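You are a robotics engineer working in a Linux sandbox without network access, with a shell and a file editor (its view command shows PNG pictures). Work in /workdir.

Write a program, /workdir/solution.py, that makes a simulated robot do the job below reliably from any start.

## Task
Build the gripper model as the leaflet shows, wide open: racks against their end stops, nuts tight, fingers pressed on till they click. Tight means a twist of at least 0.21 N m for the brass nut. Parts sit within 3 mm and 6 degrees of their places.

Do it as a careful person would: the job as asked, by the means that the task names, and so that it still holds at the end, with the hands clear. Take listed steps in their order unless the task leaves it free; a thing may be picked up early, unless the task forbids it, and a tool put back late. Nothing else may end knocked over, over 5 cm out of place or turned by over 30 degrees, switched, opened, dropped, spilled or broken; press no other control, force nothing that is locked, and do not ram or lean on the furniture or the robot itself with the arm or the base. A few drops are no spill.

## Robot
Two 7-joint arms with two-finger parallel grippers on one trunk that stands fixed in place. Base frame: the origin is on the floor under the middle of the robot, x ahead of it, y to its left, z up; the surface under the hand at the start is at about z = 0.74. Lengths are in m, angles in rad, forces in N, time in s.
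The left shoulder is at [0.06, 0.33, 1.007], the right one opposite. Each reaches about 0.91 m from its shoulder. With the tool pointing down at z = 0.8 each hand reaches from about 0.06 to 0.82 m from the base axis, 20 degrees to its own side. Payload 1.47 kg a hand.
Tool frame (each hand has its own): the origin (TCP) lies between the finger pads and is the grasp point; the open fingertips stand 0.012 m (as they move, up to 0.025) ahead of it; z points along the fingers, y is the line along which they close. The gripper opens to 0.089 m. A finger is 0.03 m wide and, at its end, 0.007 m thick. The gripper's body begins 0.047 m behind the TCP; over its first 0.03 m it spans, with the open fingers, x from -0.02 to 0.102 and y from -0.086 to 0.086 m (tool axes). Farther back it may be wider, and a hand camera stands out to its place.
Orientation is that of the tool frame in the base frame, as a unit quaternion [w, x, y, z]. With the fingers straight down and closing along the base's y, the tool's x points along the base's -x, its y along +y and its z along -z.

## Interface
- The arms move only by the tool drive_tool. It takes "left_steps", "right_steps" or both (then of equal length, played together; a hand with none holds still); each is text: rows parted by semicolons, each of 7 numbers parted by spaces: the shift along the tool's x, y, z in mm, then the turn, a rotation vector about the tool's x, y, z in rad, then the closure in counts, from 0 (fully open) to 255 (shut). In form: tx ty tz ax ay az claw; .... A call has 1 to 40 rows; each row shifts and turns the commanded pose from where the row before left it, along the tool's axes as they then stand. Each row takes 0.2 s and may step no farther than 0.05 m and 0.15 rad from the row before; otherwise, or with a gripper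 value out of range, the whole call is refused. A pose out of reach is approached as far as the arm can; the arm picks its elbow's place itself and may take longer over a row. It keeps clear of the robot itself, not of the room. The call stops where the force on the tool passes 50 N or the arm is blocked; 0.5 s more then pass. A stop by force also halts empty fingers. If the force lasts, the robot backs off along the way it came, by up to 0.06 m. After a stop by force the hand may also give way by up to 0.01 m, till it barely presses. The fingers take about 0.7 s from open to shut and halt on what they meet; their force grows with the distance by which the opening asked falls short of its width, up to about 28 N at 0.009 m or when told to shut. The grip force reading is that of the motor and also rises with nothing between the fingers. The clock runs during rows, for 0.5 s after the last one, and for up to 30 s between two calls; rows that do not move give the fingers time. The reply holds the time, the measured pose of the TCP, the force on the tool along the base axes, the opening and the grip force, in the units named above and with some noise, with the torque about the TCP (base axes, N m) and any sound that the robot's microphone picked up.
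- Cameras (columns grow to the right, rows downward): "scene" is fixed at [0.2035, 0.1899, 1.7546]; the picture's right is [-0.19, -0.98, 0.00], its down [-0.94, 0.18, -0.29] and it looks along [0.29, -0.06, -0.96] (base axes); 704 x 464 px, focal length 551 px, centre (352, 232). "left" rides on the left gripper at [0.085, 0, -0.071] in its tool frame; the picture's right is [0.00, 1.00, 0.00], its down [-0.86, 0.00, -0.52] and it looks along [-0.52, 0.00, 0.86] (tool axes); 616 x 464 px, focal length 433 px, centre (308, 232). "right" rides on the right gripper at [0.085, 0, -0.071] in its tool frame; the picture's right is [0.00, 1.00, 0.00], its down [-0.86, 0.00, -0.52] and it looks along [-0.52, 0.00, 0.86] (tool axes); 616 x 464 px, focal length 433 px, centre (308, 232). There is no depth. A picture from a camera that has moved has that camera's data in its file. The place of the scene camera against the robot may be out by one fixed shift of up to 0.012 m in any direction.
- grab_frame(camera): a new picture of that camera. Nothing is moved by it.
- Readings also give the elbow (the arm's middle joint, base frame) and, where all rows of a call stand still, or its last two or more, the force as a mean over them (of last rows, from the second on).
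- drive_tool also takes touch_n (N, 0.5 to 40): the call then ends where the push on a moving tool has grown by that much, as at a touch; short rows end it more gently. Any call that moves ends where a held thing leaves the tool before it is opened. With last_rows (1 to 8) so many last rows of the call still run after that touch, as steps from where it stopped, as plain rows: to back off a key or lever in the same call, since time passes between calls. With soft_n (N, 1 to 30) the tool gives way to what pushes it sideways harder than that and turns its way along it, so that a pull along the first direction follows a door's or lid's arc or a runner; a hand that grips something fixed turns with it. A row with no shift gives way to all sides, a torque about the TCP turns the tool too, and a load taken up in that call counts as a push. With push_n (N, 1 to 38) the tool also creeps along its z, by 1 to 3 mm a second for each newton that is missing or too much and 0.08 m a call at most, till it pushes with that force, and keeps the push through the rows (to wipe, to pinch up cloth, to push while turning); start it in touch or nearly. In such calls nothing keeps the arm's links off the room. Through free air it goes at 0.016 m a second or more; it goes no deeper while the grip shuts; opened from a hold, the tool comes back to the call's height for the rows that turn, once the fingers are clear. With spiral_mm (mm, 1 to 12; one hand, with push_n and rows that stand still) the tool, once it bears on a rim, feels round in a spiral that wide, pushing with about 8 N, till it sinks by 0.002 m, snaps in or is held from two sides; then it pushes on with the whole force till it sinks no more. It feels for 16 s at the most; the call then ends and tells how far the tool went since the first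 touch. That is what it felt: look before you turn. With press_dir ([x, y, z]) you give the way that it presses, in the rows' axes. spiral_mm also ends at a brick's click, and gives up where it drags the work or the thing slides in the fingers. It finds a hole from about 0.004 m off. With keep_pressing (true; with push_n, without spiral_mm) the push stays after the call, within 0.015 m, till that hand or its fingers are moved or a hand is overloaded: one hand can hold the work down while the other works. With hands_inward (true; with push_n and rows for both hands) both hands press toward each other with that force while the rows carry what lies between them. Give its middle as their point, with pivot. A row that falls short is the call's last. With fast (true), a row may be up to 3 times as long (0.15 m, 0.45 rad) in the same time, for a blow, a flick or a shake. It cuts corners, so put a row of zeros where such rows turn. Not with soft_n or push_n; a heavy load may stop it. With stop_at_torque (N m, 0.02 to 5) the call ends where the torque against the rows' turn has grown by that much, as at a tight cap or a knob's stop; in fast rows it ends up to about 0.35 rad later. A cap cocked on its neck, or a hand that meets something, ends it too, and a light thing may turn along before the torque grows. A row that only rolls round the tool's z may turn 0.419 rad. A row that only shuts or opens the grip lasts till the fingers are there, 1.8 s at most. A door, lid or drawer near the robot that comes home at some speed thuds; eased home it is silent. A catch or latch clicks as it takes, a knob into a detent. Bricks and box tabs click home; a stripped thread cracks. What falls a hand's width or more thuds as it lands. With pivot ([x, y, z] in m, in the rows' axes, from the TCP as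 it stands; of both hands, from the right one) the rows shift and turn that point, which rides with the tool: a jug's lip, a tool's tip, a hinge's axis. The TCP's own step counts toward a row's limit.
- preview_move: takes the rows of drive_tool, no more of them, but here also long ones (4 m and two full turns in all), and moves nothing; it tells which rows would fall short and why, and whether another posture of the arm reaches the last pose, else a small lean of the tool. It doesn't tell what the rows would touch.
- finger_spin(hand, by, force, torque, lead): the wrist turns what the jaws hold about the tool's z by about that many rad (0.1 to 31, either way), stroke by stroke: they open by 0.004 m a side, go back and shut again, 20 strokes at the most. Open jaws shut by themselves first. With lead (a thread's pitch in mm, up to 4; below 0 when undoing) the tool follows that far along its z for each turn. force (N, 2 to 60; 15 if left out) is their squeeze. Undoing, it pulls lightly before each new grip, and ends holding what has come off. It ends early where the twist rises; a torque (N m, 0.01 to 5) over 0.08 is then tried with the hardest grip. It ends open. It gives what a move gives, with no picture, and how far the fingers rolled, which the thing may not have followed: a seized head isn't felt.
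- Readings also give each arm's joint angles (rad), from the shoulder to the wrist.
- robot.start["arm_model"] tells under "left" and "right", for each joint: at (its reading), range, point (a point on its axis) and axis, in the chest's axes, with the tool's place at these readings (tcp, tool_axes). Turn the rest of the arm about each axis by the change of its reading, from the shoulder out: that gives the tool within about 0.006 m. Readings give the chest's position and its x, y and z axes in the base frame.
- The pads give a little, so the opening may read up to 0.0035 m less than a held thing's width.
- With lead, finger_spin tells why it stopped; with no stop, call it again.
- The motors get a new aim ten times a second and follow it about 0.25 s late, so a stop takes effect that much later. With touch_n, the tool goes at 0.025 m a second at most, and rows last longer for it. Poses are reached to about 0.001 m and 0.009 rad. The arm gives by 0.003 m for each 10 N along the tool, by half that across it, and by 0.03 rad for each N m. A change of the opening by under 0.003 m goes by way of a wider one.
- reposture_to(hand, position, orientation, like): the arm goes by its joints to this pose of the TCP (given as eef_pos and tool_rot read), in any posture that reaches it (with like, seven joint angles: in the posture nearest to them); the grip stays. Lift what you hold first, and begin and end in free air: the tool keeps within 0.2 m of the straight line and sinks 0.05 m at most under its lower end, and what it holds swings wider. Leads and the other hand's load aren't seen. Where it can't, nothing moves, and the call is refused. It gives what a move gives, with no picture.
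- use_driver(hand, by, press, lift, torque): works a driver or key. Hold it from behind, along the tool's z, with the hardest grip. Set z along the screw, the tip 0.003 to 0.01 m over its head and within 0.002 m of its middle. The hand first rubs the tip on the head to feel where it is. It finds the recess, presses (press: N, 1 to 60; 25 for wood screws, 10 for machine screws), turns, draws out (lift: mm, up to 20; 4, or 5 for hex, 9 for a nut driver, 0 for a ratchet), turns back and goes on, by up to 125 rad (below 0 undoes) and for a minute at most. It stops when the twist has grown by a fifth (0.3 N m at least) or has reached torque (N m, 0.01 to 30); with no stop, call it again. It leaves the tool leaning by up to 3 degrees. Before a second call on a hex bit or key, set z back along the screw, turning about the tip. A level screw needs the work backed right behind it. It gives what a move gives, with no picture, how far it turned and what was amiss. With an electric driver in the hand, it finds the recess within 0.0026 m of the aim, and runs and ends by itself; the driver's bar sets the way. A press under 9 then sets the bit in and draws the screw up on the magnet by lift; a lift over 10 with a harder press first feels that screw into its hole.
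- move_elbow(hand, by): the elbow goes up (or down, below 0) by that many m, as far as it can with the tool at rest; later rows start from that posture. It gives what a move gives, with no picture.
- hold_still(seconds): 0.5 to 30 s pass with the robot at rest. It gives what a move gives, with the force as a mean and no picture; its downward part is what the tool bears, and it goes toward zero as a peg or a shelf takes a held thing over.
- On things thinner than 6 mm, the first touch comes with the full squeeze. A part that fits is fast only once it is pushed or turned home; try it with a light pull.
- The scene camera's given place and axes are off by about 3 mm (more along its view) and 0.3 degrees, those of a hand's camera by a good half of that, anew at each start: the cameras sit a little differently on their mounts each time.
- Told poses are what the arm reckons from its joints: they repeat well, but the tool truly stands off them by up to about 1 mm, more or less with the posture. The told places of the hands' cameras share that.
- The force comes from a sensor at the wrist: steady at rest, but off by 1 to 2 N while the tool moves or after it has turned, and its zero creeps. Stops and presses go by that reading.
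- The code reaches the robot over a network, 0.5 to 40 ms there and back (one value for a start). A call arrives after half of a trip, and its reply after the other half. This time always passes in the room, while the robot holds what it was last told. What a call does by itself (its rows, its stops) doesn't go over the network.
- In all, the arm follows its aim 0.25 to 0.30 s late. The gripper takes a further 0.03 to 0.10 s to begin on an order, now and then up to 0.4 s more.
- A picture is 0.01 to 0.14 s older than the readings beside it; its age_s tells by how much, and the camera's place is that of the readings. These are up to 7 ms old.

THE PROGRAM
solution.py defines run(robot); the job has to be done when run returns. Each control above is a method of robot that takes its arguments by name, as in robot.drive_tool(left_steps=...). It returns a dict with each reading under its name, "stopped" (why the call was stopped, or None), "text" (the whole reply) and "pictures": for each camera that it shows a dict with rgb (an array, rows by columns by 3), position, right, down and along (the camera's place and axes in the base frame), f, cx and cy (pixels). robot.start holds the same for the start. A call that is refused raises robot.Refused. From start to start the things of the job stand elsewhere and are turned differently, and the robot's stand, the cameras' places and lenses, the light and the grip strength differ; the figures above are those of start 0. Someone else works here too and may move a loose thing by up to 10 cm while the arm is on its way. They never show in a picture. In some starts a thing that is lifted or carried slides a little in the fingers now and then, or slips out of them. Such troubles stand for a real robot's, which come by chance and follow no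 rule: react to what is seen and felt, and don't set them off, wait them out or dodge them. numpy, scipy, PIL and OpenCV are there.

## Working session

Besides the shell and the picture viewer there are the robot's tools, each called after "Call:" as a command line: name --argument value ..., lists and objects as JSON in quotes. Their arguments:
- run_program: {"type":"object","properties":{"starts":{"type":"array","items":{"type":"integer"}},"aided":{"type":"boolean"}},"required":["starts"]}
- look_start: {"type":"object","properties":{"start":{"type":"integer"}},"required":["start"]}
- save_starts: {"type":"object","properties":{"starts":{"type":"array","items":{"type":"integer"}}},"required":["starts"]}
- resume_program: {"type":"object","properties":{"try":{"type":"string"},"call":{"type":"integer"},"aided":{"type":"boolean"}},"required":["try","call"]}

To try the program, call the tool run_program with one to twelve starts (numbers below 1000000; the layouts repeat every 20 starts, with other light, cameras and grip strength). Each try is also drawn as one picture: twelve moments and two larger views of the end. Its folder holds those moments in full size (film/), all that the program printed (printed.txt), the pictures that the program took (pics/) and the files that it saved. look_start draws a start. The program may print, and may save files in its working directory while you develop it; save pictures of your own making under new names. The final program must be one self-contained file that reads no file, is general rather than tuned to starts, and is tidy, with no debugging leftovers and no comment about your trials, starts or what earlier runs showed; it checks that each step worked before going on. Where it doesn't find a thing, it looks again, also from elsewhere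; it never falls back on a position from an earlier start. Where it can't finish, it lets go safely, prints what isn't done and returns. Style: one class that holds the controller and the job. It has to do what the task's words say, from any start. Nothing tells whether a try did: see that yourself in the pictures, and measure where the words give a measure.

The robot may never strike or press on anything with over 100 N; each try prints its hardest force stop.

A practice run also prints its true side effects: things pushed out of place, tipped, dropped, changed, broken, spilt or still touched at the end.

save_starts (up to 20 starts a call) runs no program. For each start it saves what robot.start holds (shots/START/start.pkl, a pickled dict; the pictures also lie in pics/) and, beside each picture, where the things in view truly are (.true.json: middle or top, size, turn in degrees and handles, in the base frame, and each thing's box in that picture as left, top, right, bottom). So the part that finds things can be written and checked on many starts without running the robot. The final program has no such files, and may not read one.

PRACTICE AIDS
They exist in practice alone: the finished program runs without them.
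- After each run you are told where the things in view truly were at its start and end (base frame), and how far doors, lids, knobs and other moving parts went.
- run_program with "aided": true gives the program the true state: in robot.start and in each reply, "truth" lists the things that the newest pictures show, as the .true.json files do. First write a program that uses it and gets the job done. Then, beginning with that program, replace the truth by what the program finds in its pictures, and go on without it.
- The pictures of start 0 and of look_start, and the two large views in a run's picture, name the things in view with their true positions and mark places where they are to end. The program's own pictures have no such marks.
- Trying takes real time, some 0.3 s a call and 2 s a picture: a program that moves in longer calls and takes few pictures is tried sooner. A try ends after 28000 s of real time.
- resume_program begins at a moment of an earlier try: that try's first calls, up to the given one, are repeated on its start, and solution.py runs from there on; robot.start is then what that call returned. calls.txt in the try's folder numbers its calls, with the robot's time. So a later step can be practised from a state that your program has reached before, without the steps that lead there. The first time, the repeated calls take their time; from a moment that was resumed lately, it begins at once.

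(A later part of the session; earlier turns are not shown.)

```bash
cd /workdir; cat src/60_plan.py src/65_look.py
```

```text
    # ------------------------------------------------------------------ planning

    def things(self, but=None):
        """The models and poses of all that is known to stand on the table."""
        things = [("board", self.board), ("leaflet", self.leaflet), ("housing", self.housing)]
        things += [(part.kind, part.pose) for part in self.loose if part is not but]
        things += [(step.kind, self.housing @ step.seat) for step in self.built]
        return [(self.models[kind], pose) for kind, pose in things if pose is not None] \
            + [(model, np.eye(4)) for model in self.clutter]

    def clearance(self, body, pose, things, enough=6.0):
        """The gap between a body and the table with its things, as far as it is under what is enough."""
        least = min(enough, self.apply(pose, body.corners)[:, 2].min() - TABLE_Z)
        for model, at in things:
            relative = np.linalg.inv(at) @ pose
            for first, second, between in ((body, model, relative), (model, body, np.linalg.inv(relative))):
                corners = self.apply(between, first.corners)
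                if least < 0 or (corners.min(0) > second.high + least).any() \
                        or (corners.max(0) < second.low - least).any():
                    break
                points = self.apply(between, first.points)
                points = points[((points > second.low - least) & (points < second.high + least)).all(1)]
                if len(points):
                    least = min(least, *(self.distance(points, planes).min() for planes in second.planes))
        return least

    def grip_clearance(self, grip, pose, play, things):
        """The gap round a hand at a part's pose, both holding it and opened by the play."""
        tool = pose @ grip.pose
        gap = self.clearance(self.hand_model(grip.width + play), tool, things)
        return min(gap, self.clearance(self.hand_model(grip.width), tool, things)) if gap > 0 else gap

    def floor_at(self, point):
        """The height of the housing, the board or the table under a point."""
        if (np.abs(self.apply(np.linalg.inv(self.housing), point)[:2]) < (70, 54)).all():
            return self.housing[2, 3]
        return BOARD_Z if (np.abs(self.apply(np.linalg.inv(self.board), point)[:2]) < (150, 320)).all() else TABLE_Z

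    def lying(self, model, axes, spot, floor):
        """The pose of a part that rests on a floor with its middle over a spot."""
        middle = axes @ model.middle
        return self.pose((*(spot[:2] - middle[:2]), floor - (model.corners @ axes[2]).min()), axes)

    def usable(self, model, axes):
        """Which of a part's grips keep the hand over the level of the part's lowest point."""
        poses = np.array([grip.pose for grip in model.grips])
        widths = np.array([grip.width for grip in model.grips])
        ups = axes[2] @ poses[:, :3]
        lowest = np.zeros(len(poses))
        for width in set(widths):
            corners = np.vstack([self.hand_model(width + play).corners for play in (0, 12)])
            lowest[widths == width] = (ups[widths == width, :3] @ corners.T).min(1)
        return (lowest + ups[:, 3] > (model.corners @ axes[2]).min() + 1) & (ups[:, 2] < -0.4)

    def turns_to_upright(self, model):
        """For each rest of a part, its usable grips and the number of regrips that stand the part upright."""
        usable = [self.usable(model, axes) for axes in model.rests]
        turns = [0 if self.lean(model, axes) < 5 else 9 for axes in model.rests]
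        for _, first, second in product(range(3), range(len(turns)), range(len(turns))):
            if (usable[first] & usable[second]).any():
                turns[first] = min(turns[first], turns[second] + 1)
        return sorted(zip(turns, model.rests, usable), key=lambda rest: rest[0])

    def lean(self, model, axes):
        """How far a part is from upright."""
        return min(self.angle(axes[:3, :3] @ symmetry[:3, 2], UP) for symmetry in model.symmetries)

    def picks(self, hand, part, grips):
        """Yields those grips with which the hand gets round the part, the best first."""
        things = self.things(but=part)
        itself = [(self.models[part.kind], part.pose)]
        grips = sorted(grips, key=lambda grip: grip.cost + self.strain(hand, part.pose @ grip.pose))
        for play, margin in ((16, 2.5), (9, 0.9)):
            found = 0
            for grip in grips:
                tool = part.pose @ grip.pose
                wide = self.hand_model(grip.width + play)
                if self.grip_clearance(grip, part.pose, play, things) > 0.9 and self.clearance(wide, tool, itself) > 0.9 \
                        and all(self.clearance(wide, tool @ self.pose((0, 0, -back)), things + itself) > margin
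                                for back in (3, 20, 45)):
                    yield Record(hand=hand, part=part, grip=grip, play=play, tool=tool)
                    found += 1
                    if found == 12:
                        break

    def with_route(self, pick, pose):
        """Completes a plan with the part's goal, if the arm can get from the pick to there."""
        place = pose @ pick.grip.pose
        lift = self.lifted(pick.hand, pick.tool, 120)
        stations = [lift, pick.tool, lift, self.lifted(pick.hand, place, 70), place]
        if self.stretch(pick.hand, pick.tool) < EASY_STRETCH + 22 and self.reaches(pick.hand, stations):
            return Record(**vars(pick), goal=pose)
        return None

    def plan_direct(self, hand, part, step):
        """A pick from which the part can go straight to its seat."""
        model, things = self.models[part.kind], self.things(but=part)
        grips = [grip for grip in model.grips if (grip.centred or part.kind != "nut")
                 and self.lean(model, -grip.pose[:3, :3].T) < 1 and (part.pose @ grip.pose)[2, 2] < -0.55]
        previews = 0
        for pick in self.picks(hand, part, grips):
            seats = [self.housing @ step.seat @ symmetry for symmetry in model.symmetries]
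            seats = [seat for seat in seats if (seat @ pick.grip.pose)[2, 2] < -0.9]
            for seat in sorted(seats, key=lambda seat: self.strain(hand, seat @ pick.grip.pose))[:6]:
                if self.grip_clearance(pick.grip, seat, RELEASE, things) > 0.9:
                    previews += 1
                    plan = self.with_route(pick, seat)
                    if plan or previews == 12:
                        return plan
                    break
        return None

    def free_spots(self, hand, part):
        """Places on the board with room round them, near the part and in easy reach of the hand."""
        spots = self.apply(self.board, [(x, y, 0) for x in range(-90, 91, 15) for y in range(-260, 261, 20)])
        points = np.vstack([self.apply(pose, model.points[::3]) for model, pose in self.things(but=part)])
        points = points[points[:, 2] > BOARD_Z + 2]
        room = np.array([np.linalg.norm(points[:, :2] - spot[:2], axis=1).min() for spot in spots])
        cost = (np.linalg.norm(spots - part.pose[:3, 3], axis=1) / 12 - np.minimum(room, 90)
                + np.linalg.norm(spots[:, :2] - (430, 230 * SIDE[hand]), axis=1) / 8)
        chosen = []
        for spot in spots[np.argsort(cost)]:
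            if all(np.linalg.norm(spot - other) > 55 for other in chosen):
                chosen.append(spot)
        return chosen[:5]

    def set_downs(self, hand, part, grip, axes, spots):
        """Yields poses on free spots in which the hand can leave a part, the easiest first."""
        model, things = self.models[part.kind], self.things(but=part)
        others = things[1:]
        for spot in spots:
            poses = [self.lying(model, self.rot(z=yaw) @ axes, spot, BOARD_Z) for yaw in range(0, 360, 20)]
            for pose in sorted(poses, key=lambda pose: self.strain(hand, pose @ grip.pose))[:9]:
                if self.clearance(model, self.raised(pose, 4), others, 14) >= 14 \
                        and self.clearance(self.hand_model(grip.width + 14), self.raised(pose @ grip.pose, 6), others) >= 6:
                    yield pose
                    break

    def plan_regrip(self, hand, part):
        """A pick and a free spot that bring the part nearer to standing upright in the open."""
        model, spots = self.models[part.kind], self.free_spots(hand, part)
        here = self.usable(model, part.pose[:3, :3])
        previews = 0
        for _, axes, usable in self.turns_to_upright(model):
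            grips = [grip for grip, good in zip(model.grips, here & usable) if good]
            for pick in islice(self.picks(hand, part, grips), 8):
                for pose in islice(self.set_downs(hand, part, pick.grip, axes, spots), 2):
                    previews += 1
                    plan = self.with_route(pick, pose)
                    if plan or previews == 30:
                        return plan
        return None

    def lifted(self, hand, pose, height):
        """A tool pose raised, and drawn toward the shoulder as far as the arm's length asks."""
        inward = self.unit((SHOULDER[hand] - pose[:3, 3]) * (1, 1, 0))
        longest = max(self.stretch(hand, pose), EASY_STRETCH)
        poses = [self.pose(height * UP + drawn * inward) @ pose for drawn in range(0, 150, 5)]
        return next((one for one in poses if self.stretch(hand, one) <= longest + 0.1), poses[-1])

    def route(self, hand, goal):
        """Stations that take the hand, and what it holds, over everything to a pose."""
        things = self.things()
        bodies = [(self.hand_model(self.width(hand)), np.eye(4))]
        if self.held and self.held.hand == hand:
            bodies.append((self.models[self.held.part.kind], np.linalg.inv(self.held.pose)))
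        top = max([840.0] + [self.apply(pose, model.corners)[:, 2].max() + 12 for model, pose in things
                             if model is not self.models["leaflet"]])
        for extra in (0, 30, 70, 120, 180):
            stations = []
            for pose in (self.tool[hand], goal):
                lowest = min(self.apply(pose @ at, body.corners)[:, 2].min() for body, at in bodies)
                stations.append(self.lifted(hand, pose, max(0, top + extra - lowest)))
            poses = self.path(hand, stations, 70)
            poses = poses[len(self.path(hand, stations[:1], 70)) - 1:]
            if all(self.clearance(body, pose @ at, things, 10) >= 10 for pose in poses for body, at in bodies):
                break
        return stations + [goal]

    def travel(self, hand, goal):
        """Takes a hand to a pose; an arm that runs into its limits starts anew from its usual posture."""
        if self.follow(hand, self.route(hand, goal)):
            return
        rest = self.rest_pose(hand)
        self.follow(hand, self.route(hand, rest))
        if self.tool[hand][2, 3] > 950:
            x, y, z, w = Rotation.from_matrix(rest[:3, :3]).as_quat().tolist()
            self.take(self.robot.reposture_to(hand=hand, position=(rest[:3, 3] / 1000).tolist(),
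                                              orientation=[w, x, y, z], like=REST_JOINTS))
        self.move(hand, *self.route(hand, goal))

    def rest_pose(self, hand):
        return self.pose((300, 470 * SIDE[hand], 1060), self.pointing(150 * SIDE[hand]))

    def park(self, hand):
        """Puts a hand out of the way."""
        if self.offset(self.tool[hand], self.rest_pose(hand))[0] > 20:
            self.travel(hand, self.rest_pose(hand))

    # ------------------------------------------------------------------- looking

    def look_at(self, hand, point, heading, pitch, distance):
        """A view of a point, if the hand has room there and can reach."""
        pose = self.view_pose(point, heading, pitch, distance)
        if self.clearance(self.hand_model(FULL_OPEN), pose, self.things(), 18) < 18:
            return None
        self.park(OTHER[hand])
        if not self.reaches(hand, [pose]):
            return None
        self.travel(hand, pose)
        if self.claw[hand] and not (self.held and self.held.hand == hand):
            self.set_opening(hand, FULL_OPEN)
        return self.look(hand)

    def look_from(self, hand, point, cover, suits):
        """The easiest near view of a point from a direction that suits, with the other hand if this one has none."""
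        def effort(option):
            pose = self.view_pose(point, *option[1:])
            turn = np.linalg.norm(self.rotvec(pose[:3, :3].T @ self.tool[option[0]][:3, :3]))
            hidden = self.hidden(point[None], self.apply(pose, CAMERA_AT), cover, 0.5)[0]
            return self.strain(option[0], pose) + abs(option[2] - 8) / 25 + option[3] / 100 + turn / 8 \
                + 20 * (option[0] != hand) + 50 * hidden

        options = [option for option in product(HANDS, range(0, 360, 20), (-8, 8, 20, PLUMB_VIEW), (190, 260))
                   if suits(self.unit(self.apply(self.view_pose(point, *option[1:]), CAMERA_AT) - point))]
        views = (self.look_at(option[0], point, *option[1:]) for option in sorted(options, key=effort))
        return next(filter(None, views), None)

    def close_views(self, hand, point, cover):
        """Two near views of a point from different sides, or as many as can be had."""
        first = self.look_from(hand, point, cover, lambda way: True)
        second = first and self.look_from(
            hand, point, cover, lambda way: self.angle(way, first.pose[:3, 3] - point) > 30)
        return [self.colour(view) for view in (first, second) if view]

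    def survey(self, shift):
        """Wide views of the board and the table round it."""
        views = []
        for hand, (x, y, pitch) in product(HANDS, ((-125, 110, 15), (-125, 320, 15), (70, 320, 36), (70, 110, 36))):
            point = self.apply(self.board, np.add((x, y * SIDE[hand], 0), (*shift, 0)))
            views.append(self.look_at(hand, point, 180, pitch, 390))
        return [self.colour(view) for view in views if view]

    def set_up(self):
        """Finds the board, the housing and the parts, and calibrates the cameras."""
        for shift in SURVEY_SHIFTS:
            views = [self.look_at(hand, np.array([470 + 2 * shift[0], 50 + 190 * SIDE[hand] + 2 * shift[1], BOARD_Z]),
                                  180, PLUMB_VIEW, 480) for hand in HANDS[::-1]]
            self.board = self.find_board([view for view in views if view])
            if self.board is None:
                continue
            views = [self.colour(view) for view in views if view] + self.survey(shift)
            self.find_surroundings(views)
            self.housing = self.find_housing([self.confine(view) for view in views])
            if self.housing is not None:
                break
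        else:
            raise RuntimeError("the board with the housing was not found")
        for hand in HANDS[::-1]:
            around = [self.look_at(hand, self.housing[:3, 3] + 10 * UP, SIDE[hand] * heading, pitch, distance)
                      for heading, pitch, distance in CALIBRATION_VIEWS]
            self.calibrate(hand, [view for view in around if view])
        for view in views:
            self.remount(view)
        self.board, _ = self.fit(self.models["board"], self.board, views, (4, 4, 0.01, 0.001, 0.001, 1))
        self.take_stock(views)

    def explain_built(self, views):
        self.explain(views, "label", self.board)
        self.explain(views, "housing", self.housing)
        for step in self.built:
            self.explain(views, step.kind, self.housing @ step.seat)

    def take_stock(self, views, least=0.45):
        """Finds the parts that are still to be fitted, with a close look at doubtful ones, and what else lies about."""
        wanted = [step.kind for step in self.to_do[bool(self.held):]]
        self.loose, refuted = [], []
        self.explain_built(views)
        for doubtful in (False, True):
            self.clutter = self.find_clutter(views) if doubtful else []
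            for part in self.candidates([kind for kind in wanted if doubtful or kind != "ring"], views):
                same = [other for other in refuted if other.kind == part.kind]
                if part.kind not in wanted or part.score < (0.15 if doubtful else SURE) or len(same) == 7 \
                        or any(self.overlap(part, other) for other in self.loose + same):
                    continue
                if doubtful and not self.inspect(self.hands_for(part)[0], part, least):
                    refuted.append(part)
                    continue
                wanted.remove(part.kind)
                self.loose.append(part)
                self.explain(views, part.kind, part.pose)
        self.clutter = self.find_clutter(views)
        self.decoys += refuted
        self.say("stock", [(p.kind, round(float(p.score), 2)) for p in self.loose], "missing", wanted)  # dbg

    def search_again(self, least=0.45):
        """Looks over the whole table anew, each time from a little elsewhere."""
        self.searches += 1
        views = [self.confine(view) for view in self.survey(SURVEY_SHIFTS[self.searches % len(SURVEY_SHIFTS)])]
        self.refind_housing(views)
        self.take_stock(views, least)

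    def refind_housing(self, views):
        """Keeps the housing's pose unless wide views show it elsewhere."""
        found = self.find_housing(views)
        if found is not None:
            found = min(found, found @ self.turned(z=180), key=lambda pose: self.offset(pose, self.housing)[1])
            if max(self.offset(found, self.housing)) > 7:
                self.housing = found

    def hands_for(self, part):
        return HANDS if self.centre(part)[1] > self.board[1, 3] / 2 else HANDS[::-1]

    def inspect(self, hand, part, least):
        """Takes a close look at a loose part and tells whether it is there."""
        self.what = part.kind  # dbg
        middle, cover = self.centre(part), self.cover(but=part)
        views = self.close_views(hand, middle, cover)
        self.explain_built(views)
        spot = np.r_[middle[:2], self.floor_at(middle)]
        found = self.recognise(part.kind, spot, 20, views, views, cover, 8, [part.pose])
        self.say("inspect", hand, part.kind, round(part.score, 2), round(found.score, 2), found.score and self.desc(found.pose))  # dbg
        if found.score < least or any(self.overlap(found, other) for other in self.loose if other is not part):
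            return False
        vars(part).update(vars(found))
        return True

    def slot_shade(self, pose, views):
        """How dark the middle of a pad's underside is against its rim, if a view shows that face."""
        grid = np.array(list(product(np.arange(-5.5, 5.6, 0.5), np.arange(-9.5, 9.6, 0.5), [0])))
        middle, rim = (np.abs(grid[:, :2]) < (2.2, 5.5)).all(1), (np.abs(grid[:, :2]) > (4, 8.2)).any(1)
        view = min(views, key=lambda view: self.angle(-pose[:3, 2], view.pose[:3, 3] - pose[:3, 3]))
        if self.angle(-pose[:3, 2], view.pose[:3, 3] - pose[:3, 3]) > 66:
            return None
        return self.shade(view, pose, grid[middle], grid[rim])

    def find_slot(self, hand, part):
        """Looks at a pad's narrow faces, turns its pose to suit, and tells whether it is clear where the slot is."""
        middle, cover = self.pose(self.models["pad"].middle), self.cover(but=part)
        options = [part.pose @ middle @ self.turned(x=90 * k) @ np.linalg.inv(middle) for k in range(4)]
        options.sort(key=lambda pose: pose[2, 2] > 0.5)
        for pose in [None] + options:
            if pose is not None and pose[2, 2] < 0.5 and self.slot_shade(pose, part.views) is None:
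                view = self.look_from(hand, pose[:3, 3], cover, lambda way: self.angle(way, -pose[:3, 2]) < 60)
                part.views += [view] * bool(view)
            shades = [self.slot_shade(option, part.views) or SLOT_SHADE for option in options]
            clear = min(shades) < 0.7 * SLOT_SHADE or sorted(shades)[1] > SLOT_SHADE
            if clear:
                break
        self.say("slot", np.round(shades, 2), len(part.views), clear, np.round([o[2, 2] for o in options], 1))  # dbg
        part.pose = options[np.argmin(shades)]
        return clear

    def still_there(self, part, view):
        """Refines a loose part's pose with one more view, unless that shows it gone."""
        model, cover = self.models[part.kind], self.cover(but=part)
        lying_flat = max((part.pose[:3, :3] @ rest[2])[2] for rest in model.rests) > 0.9995
        slack = (2, 2, 0.1, 0.02, 0.02, 3) if lying_flat else (2, 2, 2, 2, 2, 3)
        part.pose, _ = self.fit(model, part.pose, part.views + [view], slack, cover=cover, reaches=(4, 3, 2, 2))
        pose, score = self.fit(model, part.pose, [view], slack, cover=cover, reaches=(5, 3, 2))
        self.say("pre", np.round(self.offset(pose, part.pose), 1), round(score, 2))  # dbg
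        return score > 0.25

    def track_housing(self, views):
        """Follows the housing, with what is built on it, in near views; tells whether they show it there."""
        model, fits = self.assembly(), []
        for x, y in ((0, 0), (7, 0), (-7, 0), (0, 7), (0, -7)):
            fits.append(self.fit(model, self.housing @ self.pose((x, y, 0)), views, (4, 4, 0.5, 0.05, 0.05, 3),
                                 reaches=(12, 9, 6, 4, 3, 2, 2)))
            if fits[0][1] > 0.4:
                break
        pose, score = max(fits, key=lambda fit: fit[1])
        self.say("track", (pose - self.housing)[:3, 3] @ views[-1].tool[:3, :3], self.desc(pose), round(score, 2), len(fits))  # dbg
        if score > 0.25:
            self.housing = pose
        return score > 0.25

    def measure(self, step, views, slides=(0,)):
        """Where a part sits on the housing, at its seat's height, and how well the views bear that out."""
        cover = [planes for other in self.built if other is not step
                 for planes in self.placed(self.models[other.kind].planes, self.housing @ other.seat)]
        cover += self.placed(self.models["housing"].planes, self.housing)
        fits = [self.fit(self.models[step.kind], self.housing @ step.seat @ self.pose((slide, 0, 0)), views,
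                         (1.5, 1, 0.02, 0.02, 0.02, 8), self.housing, cover, (9, 6, 4, 3, 2, 2)) for slide in slides]
        pose, score = max(fits, key=lambda fit: fit[1])
        self.say("measure", step.kind, self.desc(np.linalg.inv(self.housing) @ pose), np.round([f[1] for f in fits], 2))  # dbg
        return np.linalg.inv(self.housing) @ pose, score

    def follow_carrier(self, step, views):
        """Moves the seat of a finger or a pad to where the views show the part that carries it."""
        if step.carrier:
            seat, score = self.measure(step.carrier, views, (0, -4, 4, 8))
            if score > 0.35:
                step.carrier.seat = seat
            step.seat = step.carrier.seat @ np.linalg.inv(step.carrier.place) @ step.place
```

```bash
cd /workdir; cat src/70_handle.py src/80_job.py src/90_run.py dev/x_common.py dev/x_full.py dev/build.py
```

```text
    # ------------------------------------------------------------------ handling

    def pick(self, plan):
        """Takes a part, after a last look at it from just above."""
        hand, part, grip = plan.hand, plan.part, plan.grip
        self.set_opening(hand, grip.width + plan.play)
        self.travel(hand, plan.tool @ self.pose((0, 0, -45)))
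        if not self.still_there(part, self.look(hand)):
            raise RuntimeError(f"the {part.kind} has moved")
        tool = part.pose @ grip.pose @ self.pose((0, -self.jaw_offset(hand), 0))
        self.reach_down(hand, tool, part.kind)
        self.set_opening(hand, 0)
        self.say("gripped", round(self.width(hand), 1), "of", grip.width, "off", (np.linalg.inv(tool) @ self.tool[hand])[:3, 3], self.force(hand))  # dbg
        if not -2.5 < self.width(hand) - grip.width < 1.6:
            self.let_go(hand, grip.width + plan.play)
            raise RuntimeError(f"the fingers did not close well on the {part.kind}")
        missed = np.linalg.inv(tool) @ self.tool[hand]
        taken = grip.pose @ self.pose((missed[0, 3], -self.jaw_offset(hand), missed[2, 3]))
        self.loose = [other for other in self.loose if other is not part]
        self.held = Record(hand=hand, part=part, width=grip.width, planned=grip.pose, taken=taken, pose=taken)
        self.lift(20)

    def reach_down(self, hand, tool, kind):
        """Brings the open fingers round a part, feeling a second time where they seem to meet something."""
        for force in (5, 7):
            if not self.feel(hand, tool, force, pace=5) or self.offset(self.tool[hand], tool)[0] < 2.5:
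                return
            self.say("met", (np.linalg.inv(tool) @ self.tool[hand])[:3, 3], self.force(hand), self.reading[hand + "_torque"], self.sounds())  # dbg
            self.move(hand, self.tool[hand] @ self.pose((0, 0, -4)), pace=4)
        raise RuntimeError(f"the fingers met something on their way to the {kind}")

    def lift(self, height):
        """Raises the held part, or lets it go if it is fast to something heavier."""
        held = self.held
        start = self.tool[held.hand]
        self.move(held.hand, self.raised(start, 5), pace=5)
        self.say("lift", self.force(held.hand))  # dbg
        if self.force(held.hand)[2] < -4.5:
            self.move(held.hand, start, pace=2)
            self.let_go(held.hand, held.width + RELEASE)
            raise RuntimeError(f"the {held.part.kind} is stuck")
        self.move(held.hand, self.raised(start, height), pace=10)

    def jaw_offset(self, hand):
        """Where along the tool's y the camera has seen the middle of the jaws."""
        return np.median(self.jaw_offsets[hand] or [0])

    def holds(self):
        return self.width(self.held.hand) > self.held.width - 3

    def let_go(self, hand, opening):
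        """Opens the fingers and draws them back."""
        self.set_opening(hand, opening)
        self.held = None
        self.move(hand, self.tool[hand] @ self.pose((0, 0, -35)), pace=8)

    def look_past(self):
        """Takes a view with the hand that holds a part, and finds how the part sits in the fingers now."""
        held = self.held
        if not self.holds():
            raise RuntimeError(f"the {held.part.kind} slipped out")
        view, model = self.look(held.hand), self.models[held.part.kind]
        tool = view.tool
        guess = tool @ np.linalg.inv(held.taken)
        pose, score = self.fit(model, guess, [view], (1.5, 1, 0.7, 0.05, 0.1, 0.3), tool, reaches=(6, 4, 3, 2, 2))
        slid, better = self.fit(model, guess, [view], (5, 1, 5, 0.05, 8, 0.3), tool, reaches=(16, 12, 8, 6, 4, 3, 2, 2))
        self.say("hold", (pose - guess)[:3, 3] @ tool[:3, :3], round(score, 2), "free", (slid - guess)[:3, 3] @ tool[:3, :3], np.degrees(self.rotvec(slid @ np.linalg.inv(guess))) @ tool[:3, :3], round(better, 2))  # dbg
        held.pose = held.taken
        if better > max(score + 0.1, 0.3) and self.moved(model, slid, guess) > 2.5:
            held.pose = held.taken = np.linalg.inv(slid) @ tool
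        elif score > 0.35 and self.moved(model, pose, guess) > 2.2:
            held.pose = held.taken = np.linalg.inv(pose) @ tool
        elif score > 0.35 and held.part.kind != "pad":
            shift = (pose - guess)[:3, 3] @ tool[:3, :3]
            held.pose = np.linalg.inv(self.pose(tool[:3, :3] @ (shift * (-0.35, 0, -0.35))) @ pose) @ tool
            self.jaw_offsets[held.hand].append((np.linalg.inv(held.pose) @ held.planned)[1, 3])
        view.fingers += self.placed(model.planes, tool @ np.linalg.inv(held.pose))
        return view

    def moved(self, model, pose, other):
        """How far a part's corners lie apart in two poses, at the most."""
        return np.linalg.norm(self.apply(pose, model.corners) - self.apply(other, model.corners), axis=1).max()

    def set_down(self, pose):
        """Leaves the held part standing at a pose on the board."""
        held = self.held
        hand = held.hand
        self.travel(hand, self.raised(pose @ held.pose, 22))
        self.look_past()
        self.move(hand, self.raised(pose @ held.pose, 7), pace=10)
        self.feel(hand, self.raised(pose @ held.pose, -4), 2.5, pace=1.2)
        self.say("set down", (self.tool[hand] - pose @ held.pose)[:3, 3], self.force(hand))  # dbg
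        held.part.pose = pose
        self.loose.insert(0, held.part)
        self.let_go(hand, held.width + 14)

    def hover(self, step, heights, aim):
        """Brings the held part just over its seat by sight and returns the tool's pose at the seat."""
        held, views = self.held, []
        hand, rise, shift = held.hand, step.entry - step.seat[2, 3], self.pose((*aim, 0))

        def over(height):
            return self.housing @ self.raised(step.seat @ step.symmetry, rise + height) @ held.pose @ shift

        for height in heights:
            if height > 20:
                self.travel(hand, over(height))
            else:
                self.move(hand, over(height), pace=15)
            views.append(self.look_past())
            if not self.track_housing(views):
                raise RuntimeError("the housing is not where it was")
            self.follow_carrier(step, views)
        self.move(hand, over(3), pace=3)
        self.say("hover", (self.tool[hand] - over(3))[:3, 3])  # dbg
        return over(-rise)

    def above(self, hand, goal):
        return self.tool[hand][2, 3] - goal[2, 3]

    def sink(self, hand, goal, force):
        """Lowers the tool toward a pose, and a little beyond, until it meets a force; tells what height is left."""
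        start = self.raised(goal, self.above(hand, goal) - 1)
        self.drive(hand, self.path(hand, [start, self.raised(goal, -2 - 0.35 * force)], 2.5), touch_n=force)
        self.say("sink", force, (self.tool[hand] - goal)[:3, 3], self.force(hand), self.reading[hand + "_torque"], self.sounds())  # dbg
        for _ in range(3):
            if self.force(hand)[2] > 2.5:
                self.drive(hand, [np.eye(4), self.pose((0, 0, -0.3 * self.force(hand)[2]))])
                self.say("eased", (self.tool[hand] - goal)[:3, 3], self.force(hand))  # dbg
        return self.above(hand, goal)

    def here(self, hand, goal):
        """A goal moved sideways to where the tool is."""
        return self.raised(self.tool[hand], -self.above(hand, goal))

    def insert(self, step):
        """Lowers the held part onto its seat, looking again and then feeling for the way where it catches."""
        hand, rise, force = self.held.hand, step.entry - step.seat[2, 3], PUSH.get(step.kind, 8)
        for attempt, aim in enumerate(AIMS if step.kind in PUSH else AIMS[:4]):
            goal = self.hover(step, (9,) if attempt else (36, 9), aim)
            left = self.sink(hand, goal, force)
            if left > SEATED and step.kind not in PUSH and (attempt or left < rise - 3):
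                stop = self.stay(hand, 3, push_n=9, spiral_mm=min(1.5 + attempt, 3.5))
                self.say("spiral", (self.tool[hand] - goal)[:3, 3], stop)  # dbg
                left = self.sink(hand, self.here(hand, goal), force)
            if not self.holds():
                raise RuntimeError(f"the {step.kind} slipped out")
            if left < rise + 3 and self.bites(hand) if step.kind == "nut" else left < SEATED:
                return self.here(hand, goal)
            self.move(hand, self.raised(self.here(hand, goal), max(rise, left) + 4), pace=4)
        raise RuntimeError(f"the {step.kind} does not go onto its seat")

    def bites(self, hand):
        """Turns a nut a little on its stud and tells by a light pull whether it has caught the thread."""
        start = self.tool[hand]
        self.drive(hand, self.path(hand, [start @ self.turned(z=50)]), push_n=3)
        turned = self.tool[hand]
        self.feel(hand, self.raised(turned, 9), 5, pace=1)
        self.say("bite", (turned - start)[:3, 3], (self.tool[hand] - turned)[:3, 3], self.force(hand), self.sounds())  # dbg
        if self.above(hand, turned) > 3.5:
            self.move(hand, self.raised(start, self.above(hand, start)))
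            return False
        self.feel(hand, self.raised(turned, -2), 1.5, pace=1)
        self.say("bitten", (self.tool[hand] - turned)[:3, 3], self.force(hand), self.sounds())  # dbg
        return True

    def screw_on(self, hand, goal):
        """Spins a nut down its stud and tightens it; one that does not run down is undone again."""
        held, self.held = self.held, None
        rolled = 0
        for _ in range(4):
            stop = str(self.take(self.robot.finger_spin(hand=hand, by=31, lead=PITCH, torque=TIGHT)))
            rolled += self.reading["fingers rolled"]
            self.say("spin", (self.tool[hand] - goal)[:3, 3], self.force(hand), self.sounds())  # dbg
            if "torque asked for" in stop or "nothing" in stop or self.above(hand, goal) < -3:
                break
        if "torque asked for" in stop and (rolled > 26 or self.above(hand, goal) < 3.5):
            return
        for _ in range(0 if "nothing" in stop else 4):
            self.take(self.robot.finger_spin(hand=hand, by=-31, lead=-PITCH, force=40))
            self.say("undo", (self.tool[hand] - goal)[:3, 3], self.width(hand), self.sounds())  # dbg
            if self.width(hand) < held.width + 1.6:
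                self.held = held
                break
        else:
            self.let_go(hand, held.width + RELEASE)
        raise RuntimeError("the nut did not run down its stud")

    def click_on(self, hand, goal):
        """Presses a finger down until it is heard to click."""
        for force in (24, 32, 38):
            if not self.clicked:
                self.sink(hand, goal, force)
        if not self.clicked:
            raise RuntimeError("the finger did not click")

    def push_to_stop(self, hand, step):
        """Slides the rack under the held part outward against its end stop."""
        outward = -(self.housing @ step.seat)[:3, 0]
        start = self.tool[hand]
        self.feel(hand, self.pose((max(self.slide(step), 0) + 4) * outward + 0.6 * UP) @ start, 3, pace=0.7)
        self.say("pushed", round((self.tool[hand] - start)[:3, 3] @ outward, 1), round(self.force(hand) @ outward, 1), self.sounds())  # dbg

    def slide(self, step):
        """How far a sliding part sits inward of its place."""
        return (np.linalg.inv(step.place) @ step.seat)[0, 3] * (step.kind in SLIDING)

    def push_again(self, step):
        """Takes hold of a built part once more to push its rack against the end stop."""
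        hand, width = step.held.hand, step.held.width
        tool = self.housing @ step.seat @ step.symmetry @ step.held.pose
        self.park(OTHER[hand])
        self.set_opening(hand, width + RELEASE + 3)
        self.travel(hand, self.raised(tool, 35))
        self.reach_down(hand, self.raised(tool, 1), step.kind)
        self.set_opening(hand, 0)
        self.push_to_stop(hand, step)
        self.let_go(hand, width + RELEASE)

    def sounds(self):  # dbg
        return [line[:300] for line in self.reading["text"].split("\n") if not line.startswith(("left", "right", "chest", "time_s")) and "as was asked" not in line]  # dbg

    # ----------------------------------------------------------------------- job

    def steps(self):
        """The leaflet's steps: a part, its place on the housing, and the height at which it first meets something."""
        steps = []
        for kind, count, at, yaw, entry in (
                ("ring", 1, (0, 0, 0), 0, 22.5), ("pinion", 1, (0, 0, 8), -0.7, 22.5),
                ("bar", 2, (0, STUD_Y, 0), 0, 32.2), ("rack", 2, (-53.6, 0.2, 0), 0, 16),
                ("cover", 1, (0, 0, 16), 90, 32.2), ("nut", 2, (0, STUD_Y, 24), 0, 32.2),
                ("finger", 2, (-42.6, 0.2, 26), 0, 35.6), ("pad", 2, (-27.6, 0.2, 60), 0, 76)):
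            carriers = [step for step in steps if step.kind == {"finger": "rack", "pad": "finger"}.get(kind)]
            for k in range(count):
                place = self.turned(z=180 * k) @ self.pose(at, self.rot(z=yaw))
                steps.append(Record(kind=kind, place=place, entry=entry, carrier=carriers and carriers[k], failures=0,
                                    seat=place @ self.pose((STOP_GAP * (kind == "rack"), 0, 0))))
        return steps

    def find(self, kind):
        """A loose part of a kind, seen from close by."""
        for least in (0.45, 0.42, 0.38, 0.34, 0.34):
            for part in [part for part in self.loose if part.kind == kind][:1]:
                if self.inspect(self.hands_for(part)[0], part, least - 0.03):
                    return part
                self.decoys.append(part)
            self.search_again(least)
        raise LookupError(f"no {kind} was found")

    def take_for(self, step):
        """Picks up a part so that it can go to its seat, after setting it down otherwise where that is needed."""
        for _ in range(5):
            part = self.find(step.kind)
            hands = self.hands_for(part)[::-1 if step.failures % 3 == 2 else 1]
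            known = part.kind != "pad" or self.find_slot(hands[0], part)
            for direct, hand in product((True, False)[not known:], hands):
                self.park(OTHER[hand])
                plan = self.plan_direct(hand, part, step) if direct else self.plan_regrip(hand, part)
                if plan:
                    break
            else:
                break
            self.say("direct" if direct else "regrip", hand, self.apply(plan.grip.pose, [0, 0, self.fingertip(plan.grip.width)]), plan.grip.width, plan.play, "lean", round(self.angle(plan.tool[:3, 2], -UP)), "to", self.desc(plan.goal))  # dbg
            self.pick(plan)
            if direct:
                return np.linalg.inv(self.housing @ step.seat) @ plan.goal
            self.set_down(plan.goal)
        raise RuntimeError(f"there is no good grip on the {step.kind}")

    def sits_well(self, step):
        """Looks whether a built part is on its seat, a second time from elsewhere if it does not seem so."""
        hand = step.held.hand
        for again in (False, True):
            near = self.offset(self.tool[hand], self.housing)[0] < 150 and not again
            views = [self.look(hand)] if near else self.close_views(hand, (self.housing @ step.seat)[:3, 3], [])
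            seen = views and self.track_housing(views)
            self.follow_carrier(step, views)
            seat, score = self.measure(step, views, (0, 4, 8) if step.kind == "rack" else (0,))
            astray = (np.linalg.inv(step.seat) @ seat)[:2, 3] * (step.kind != "rack", 1)
            if seen and step.kind == "pad":
                score = (score + self.filled("pad", self.housing @ seat, self.colour(views[0]))) / 2
            if seen and score > 0.35 and np.linalg.norm(astray) < 2.4:
                step.seat = step.seat if step.kind == "pad" else seat
                return True
        return False

    def check(self, step):
        """Sees that a part sits on its seat with its rack at the end stop, and pushes that there again if not."""
        for most in (1.2, 1.5, 2.4):
            if not self.sits_well(step) and step.kind not in ("nut", "finger"):
                self.built, self.unchecked = [other for other in self.built if other is not step], []
                self.to_do.insert(0, step)
                raise RuntimeError(f"the {step.kind} is not on its seat")
            self.say("slide", step.kind, round(self.slide(step), 1))  # dbg
            if self.slide(step) < most:
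                del self.unchecked[0]
                return
            self.push_again(step)
        raise RuntimeError("a rack does not stay at its end stop")

    def fit_part(self, step):
        """Does one step of the leaflet."""
        step.symmetry = self.take_for(step)
        step.held = self.held
        hand = self.held.hand
        self.clicked = False
        goal = self.insert(step)
        if step.kind == "nut":
            self.screw_on(hand, goal)
        if step.kind == "finger":
            self.click_on(hand, goal)
        if step.kind in SLIDING:
            self.push_to_stop(hand, step)
        self.built.append(self.to_do.pop(0))
        self.unchecked = [step] + ([] if self.to_do else [self.built[-2]])
        self.let_go(hand, step.held.width + RELEASE)

    def withdraw(self):
        """Takes the hands up and out of whatever they have met."""
        if self.held and not self.holds():
            self.held = None
        for hand in HANDS:
            tool = self.tool[hand]
            if self.held and self.held.hand == hand:
                self.lift(45)
            elif tool[2, 3] < 900:
                self.move(hand, tool @ self.pose((0, 0, -45)), pace=8)

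    def put_away(self):
        """Sets the held part down on a free spot of the board."""
        held, model = self.held, self.models[self.held.part.kind]
        self.park(OTHER[held.hand])
        for rest in sorted(model.rests, key=lambda rest: (rest @ held.pose[:3, 2])[2])[:2]:
            for pose in self.set_downs(held.hand, held.part, held, rest, self.free_spots(held.hand, held.part)):
                if self.reaches(held.hand, [self.lifted(held.hand, pose @ held.pose, 70), pose @ held.pose]):
                    return self.set_down(pose)
        raise RuntimeError(f"there is no room to set the {held.part.kind} down")

    def build(self):
        """Fits and checks part after part; after a mishap it frees the hands and finds everything anew."""
        self.set_up()
        mishap = False
        while self.unchecked or self.to_do:
            step = (self.unchecked + self.to_do)[0]
            try:
                if mishap:
                    self.withdraw()
                    self.search_again()
                if self.held:
                    self.put_away()
                if self.unchecked:
                    self.check(step)
                    self.say("DONE", step.kind)  # dbg
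                else:
                    self.fit_part(step)
                mishap = False
            except (RuntimeError, self.robot.Refused) as trouble:
                mishap = True
                step.failures += 1
                if step.failures == 8:
                    raise
                print(f"Trying again: {trouble}.")

    def run(self):
        """Does the job, or as much of it as can be done, and leaves the hands empty and clear."""
        try:
            self.build()
            print("The gripper model is built.")
        except (LookupError, RuntimeError, self.robot.Refused) as trouble:
            undone = ", ".join(step.kind for step in self.unchecked + self.to_do)
            print(f"Stopped: {trouble}. Not done: {undone}.")
        try:
            self.withdraw()
            if self.held:
                self.put_away()
            for hand in HANDS:
                self.park(hand)
        except (RuntimeError, self.robot.Refused) as trouble:
            print(f"The hands could not be cleared: {trouble}.")


def run(robot):
    GripperBuilder(robot).run()
import pickle
np.set_printoptions(precision=2,suppress=True,linewidth=170)
NAMES={'gripper housing':'housing','thrust ring':'ring','pinion':'pinion','guide bar':'bar','gear rack':'rack','cover plate':'cover','brass nut':'nut','gripper finger':'finger','finger pad':'pad'}
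class Dev(GripperBuilder):
    def __init__(s,robot):
        s.shots=[]; s.truths={}; super().__init__(robot); s.note(robot.start)
    def note(s,o):
        for t in o.get('truth') or []: s.truths[(t['name'],tuple(t['centre']))]=t
        s.last_truth=o.get('truth') or []
    def look(s,hand,tag=None):
        import sys
        o=s.robot.grab_frame(camera=hand); s.note(o)
        s.shots.append(dict(tag=tag or [n for n in [f.name for f in __import__('traceback').extract_stack()][-2::-1] if n not in('look_at','look_from','close_views','look_past','<genexpr>','<listcomp>')][0]+' '+getattr(s,'what',''),cam=hand,pic=o['pictures'][hand],tool=s.tool.get(hand),width=s.width(hand) if hand in HANDS else 0,mount=s.mount[hand].copy(),truth=o.get('truth'),time=s.reading['time_s'],
            housing=s.housing,board=s.board,built=[dict(kind=t.kind,seat=t.seat) for t in s.built],loose=[(p.kind,p.pose) for p in s.loose],held=s.held and (s.held.part.kind,s.held.pose),leaflet=s.leaflet,edge=s.front_edge,tone=dict(s.board_tone)))
        return s.make_view(o['pictures'][hand],hand)
    def true_pose(s,t):
        k=NAMES[t['name']]; c=np.array(t['centre'])*1000
        R=s.rot(z=t['yaw']+(90 if k=='cover' else 0))
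        return s.pose(c-R@s.models[k].middle,R)
    def save(s): pickle.dump(s.shots,open('shots.pkl','wb'))
    def say(s,*a): print(f"[{s.reading['time_s']:.0f}]",*a)
    def desc(s,T): return f"{T[:3,3]} yaw {np.degrees(np.arctan2(T[1,0],T[0,0])):.1f} tilt {s.angle(T[:3,2],[0,0,1]):.1f}"
def run(robot):
    b=Dev(robot)
    try: b.run()
    finally: b.save()
import sys,glob
src=''.join(open(f).read() for f in sorted(glob.glob('/workdir/src/[0-9]*.py')))
for f in sys.argv[1:]: src+='\n'+open(f).read()
open('/workdir/solution.py','w').write(src)
compile(src,'solution.py','exec')
```

```bash
cd /workdir; sed -n 1,400p runs/022_start81/printed.txt | awk '$0 ~ /^\[(1[6-9][0-9]|[2-3][0-9][0-9]|4[0-5][0-9])\]/ || /Trying/' | cut -c1-230 | head -70
```

```text
[160] hover [0.49 0.28 0.24]
[163] sink 8 [ 0.06 -0.41  0.44] [-0.1  0.   0.4] [0.01, 0.0, 0.01] []
[166] track [-0.01 -0.17  0.15] [485.62  48.65 798.1 ] yaw 99.8 tilt 0.3 0.62 1
[166] measure ring [0.39 0.48 0.  ] yaw 0.9 tilt 0.0 [0.79]
[166] slide ring 0.0
[166] DONE ring
[180] inspect right pinion 0.79 0.72 [ 557.33 -278.45  748.53] yaw 3.6 tilt 24.8
[186] regrip right [11.25 -3.01  7.83] 40.4 16 lean 8 to [ 370.96 -119.29  752.  ] yaw 80.0 tilt 0.0
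[192] pre [1.4 0.2] 0.63
[197] gripped 34.0 of 40.4 off [ 1.53  0.4  -3.81] [-0.8 -0.4  6.7]
Trying again: the fingers did not close well on the pinion.
[232] housing [485.6  48.4 798. ] yaw 99.6 tilt 0.0 0.81 0.54
[264] inspect left nut 0.53 0.6 [293.   327.43 755.23] yaw -177.2 tilt 90.0
[264] stock [('cover', 0.85), ('pinion', 0.81), ('finger', 0.78), ('bar', 0.78), ('finger', 0.77), ('rack', 0.72), ('nut', 0.72), ('pad', 0.71), ('pad', 0.71), ('rack', 0.7), ('bar', 0.67), ('nut', 0.6)] missing []
[276] inspect right pinion 0.81 0.72 [ 557.92 -275.83  748.81] yaw 5.2 tilt 24.5
[282] regrip right [11.25 -3.01  7.83] 40.4 16 lean 7 to [ 370.96 -119.29  752.  ] yaw 80.0 tilt 0.0
[289] pre [1.4 0.2] 0.65
[292] gripped 27.5 of 40.4 off [ 3.17 -0.04 -5.07] [ 0.1 -0.4  6.6]
Trying again: the fingers did not close well on the pinion.
[327] housing [485.42  48.81 798.  ] yaw 99.5 tilt 0.0 0.85 0.52
[353] inspect left nut 0.48 0.36 [504.19 380.96 754.15] yaw 90.4 tilt 90.0
[360] inspect left nut 0.47 0.36 [469.05 379.53 754.79] yaw 91.1 tilt 90.0
[368] inspect left nut 0.41 0.61 [293.09 327.38 755.31] yaw -176.7 tilt 90.0
[368] stock [('cover', 0.84), ('pinion', 0.81), ('finger', 0.8), ('bar', 0.75), ('rack', 0.74), ('finger', 0.74), ('pad', 0.71), ('nut', 0.69), ('bar', 0.68), ('rack', 0.68), ('pad', 0.66), ('nut', 0.61)] missing []
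[380] inspect right pinion 0.81 0.72 [ 558.11 -275.8   748.86] yaw 5.5 tilt 24.2
[384] regrip left [ 7.25 -7.25 10.72] 40.4 16 lean 30 to [ 370.96 -119.29  752.  ] yaw -40.0 tilt 0.0
[396] pre [1.1 0.6] 0.54
[400] gripped 40.3 of 40.4 off [ 0.78 -0.07  0.64] [-0.3 -0.1  0.1]
[401] lift [-0.2 -0.1  0. ]
[406] hold [ 1.43  0.17 -0.44] 0.66 free [ 1.54  0.16 -0.47] [-0.06  0.53 -0.52] 0.66
[409] set down [ 0.76 -0.37  1.08] [0.4 0.2 0.2]
[425] inspect right pinion 0.72 0.74 [ 371.3  -121.2   752.16] yaw -40.9 tilt 0.0
[429] direct left [-0.   0.   1.5] 40.4 16 lean 0 to [485.64  48.62 806.1 ] yaw 9.1 tilt 0.3
[437] pre [0.8 0.1] 0.58
[441] gripped 40.3 of 40.4 off [ 0.31 -0.58 -0.66] [ 0.   0.  -0.2]
[442] lift [-0.1  0.  -0.4]
[446] hold [ 1.29  0.33 -0.86] 0.55 free [ 1.42  0.32 -0.91] [ 0.02  0.44 -0.29] 0.55
[446] track [ 0.32 -0.28 -0.74] [486.05  48.69 798.84] yaw 99.7 tilt 0.2 0.58 1
[447] hold [ 1.05  0.2  -1.01] 0.54 free [ 1.17  0.2  -1.09] [ 0.01  0.28 -0.18] 0.54
[447] track [-0.05 -0.02 -0.05] [486.02  48.73 798.89] yaw 99.7 tilt 0.2 0.55 1
[448] hover [ 0.25 -0.29  0.26]
[451] sink 8 [-0.29  0.17  0.26] [-0.1  0.   0.2] [0.03, 0.03, 0.0] []
[454] track [-0.05  0.17  0.12] [485.88  48.62 798.78] yaw 99.7 tilt 0.2 0.56 1
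[454] measure pinion [-0.07 -0.01  8.01] yaw -0.9 tilt 0.0 [0.59]
[454] slide pinion -0.0
[454] DONE pinion
Trying again: the left hand was stopped in row 9 (left hand): the held thing left the tool; the commanded pose is now the measured one.
Trying again: the left hand fell short of its goal.
Trying again: the left hand was stopped in row 11 (left hand): the held thing left the tool; the commanded pose is now the measured one.
```

```bash
cd /workdir; cat runs/022_start81/printed.txt | awk '$0 ~ /^\[(6[2-9][0-9]|[7-9][0-9][0-9])\]/ || /Trying/' | cut -c1-260 | head -80
```

```text
Trying again: the fingers did not close well on the pinion.
Trying again: the fingers did not close well on the pinion.
[622] track [-0.17  0.46 -0.26] [485.24  48.85 798.6 ] yaw 99.8 tilt 0.4 0.44 1
[622] measure rack [52.8  -0.92  0.03] yaw 179.5 tilt 0.0 [0.7  0.3  0.46]
[622] slide rack 0.8
[622] DONE rack
[631] inspect left cover 0.84 0.85 [271.06 158.33 752.43] yaw 118.5 tilt 0.0
[631] direct left [0.  0.  1.5] 48 16 lean 0 to [485.13  48.78 814.6 ] yaw -170.2 tilt 0.4
[635] pre [0.2 0. ] 0.89
[639] gripped 48.1 of 48 off [ 0.98 -0.75 -0.01] [0.3 0.  0.2]
[640] lift [ 0.2 -0.1 -1.1]
Trying again: the left hand was stopped in row 9 (left hand): the held thing left the tool; the commanded pose is now the measured one.
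[670] housing [485.25  49.44 798.  ] yaw 99.7 tilt 0.0 0.76 0.54
[689] inspect left nut 0.52 0.6 [293.07 326.94 755.18] yaw -176.7 tilt 90.0
[698] inspect left cover 0.52 0.4 [343.12  89.42 751.32] yaw 134.1 tilt 0.0
[705] inspect left pad 0.45 0.26 [376.02  99.65 758.69] yaw 82.2 tilt 90.0
[705] stock [('finger', 0.79), ('finger', 0.78), ('pad', 0.69), ('nut', 0.68), ('nut', 0.6)] missing ['cover', 'pad']
[728] housing [485.16  49.32 798.  ] yaw 99.7 tilt 0.0 0.8 0.55
[746] SHORT 10 [292.78 334.93 848.66] yaw 40.0 tilt 172.0 [293.3 335.5 858.9] yaw 40.2 tilt 172.0 [-2.178, 1.33, 2.185, 2.976, -1.072, 1.424, 1.548] 160 time_s: 745.5
[756] inspect left nut 0.57 0.61 [292.91 327.18 755.06] yaw -177.0 tilt 90.0
[764] inspect left pad 0.24 0.27 [376.58 100.06 758.82] yaw 69.5 tilt 90.0
[771] inspect left cover 0.23 0.41 [341.09  91.91 751.77] yaw 134.2 tilt 0.0
[778] inspect left cover 0.18 0.18 [485.45  51.56 798.58] yaw -170.5 tilt 0.0
[778] stock [('finger', 0.78), ('finger', 0.75), ('nut', 0.7), ('pad', 0.68), ('nut', 0.61)] missing ['cover', 'pad']
[803] housing [485.56  48.73 798.  ] yaw 99.6 tilt 0.0 0.75 0.51
[822] inspect left nut 0.54 0.59 [293.15 327.1  755.49] yaw -177.3 tilt 90.0
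[832] inspect left cover 0.26 0.41 [342.61  90.39 751.06] yaw 134.1 tilt 0.0
[839] inspect left pad 0.24 0.25 [359.29 113.54 758.7 ] yaw 15.4 tilt 90.0
[839] stock [('finger', 0.79), ('finger', 0.76), ('nut', 0.72), ('pad', 0.72), ('nut', 0.59)] missing ['cover', 'pad']
[862] housing [485.49  49.13 798.  ] yaw 99.5 tilt 0.0 0.82 0.51
[879] inspect left nut 0.43 0.6 [292.96 327.25 755.23] yaw -177.0 tilt 90.0
[888] inspect left cover 0.24 0.62 [341.23  91.5  764.34] yaw 134.3 tilt 18.7
[888] stock [('finger', 0.8), ('finger', 0.73), ('nut', 0.68), ('pad', 0.67), ('nut', 0.6), ('cover', 0.62)] missing ['pad']
[895] inspect left cover 0.62 0.63 [342.09  92.45 762.31] yaw 134.2 tilt 24.1
[895] direct left [-0.  0.  5.] 48 16 lean 24 to [485.13  48.78 814.6 ] yaw -170.2 tilt 0.4
[901] pre [3.3 8.9] 0.6
[904] gripped 28.1 of 48 off [  4.47  -3.12 -10.56] [-1.6  3.2 24.2]
[908] SHORT 11 [325.89  70.49 830.53] yaw -45.8 tilt 156.6 [323.5  73.8 819.9] yaw -45.9 tilt 156.2 [0.578, -0.005, 0.379, 2.538, -0.6, 0.777, 0.623] 307 time_s: 908.2
Trying again: the left hand fell short of its goal.
[934] housing [485.38  49.45 798.  ] yaw 99.7 tilt 0.0 0.75 0.55
[952] inspect left nut 0.53 0.58 [293.02 327.18 755.56] yaw -177.3 tilt 90.0
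[961] inspect left cover 0.42 0.84 [327.59  72.91 752.51] yaw 133.2 tilt 0.1
[968] inspect left pad 0.34 0.57 [356.78  83.17 763.25] yaw 161.2 tilt 90.0
[968] stock [('finger', 0.79), ('finger', 0.78), ('nut', 0.7), ('pad', 0.68), ('nut', 0.58), ('cover', 0.84), ('pad', 0.57)] missing []
[975] inspect left cover 0.84 0.84 [327.54  72.99 752.49] yaw 133.2 tilt 0.1
[979] direct right [36.   0.   1.5] 48 16 lean 0 to [485.13  48.78 814.6 ] yaw 9.8 tilt 0.4
[985] pre [0.6 0.3] 0.88
[989] gripped 48.1 of 48 off [ 0.11  0.42 -0.99] [-0.1  0.   0. ]
[990] lift [ 0.2 -0.1 -1.1]
[996] hold [-0.84 -0.05  0.11] 0.69 free [-0.97 -0.05  0.14] [ 0.01 -0.22  0.18] 0.7
[996] track [-0.68  0.15  1.27] [484.6   48.58 797.33] yaw 99.5 tilt 0.1 0.58 1
[998] hold [-1.4  -0.22  0.52] 0.76 free [-1.71 -0.22  0.59] [ 0.01 -0.56  0.21] 0.78
[998] track [-0.13  0.05 -0.39] [484.48  48.51 797.71] yaw 99.6 tilt 0.3 0.6 1
Trying again: the left hand was stopped in row 11 (left hand): the held thing left the tool; the commanded pose is now the measured one.
```

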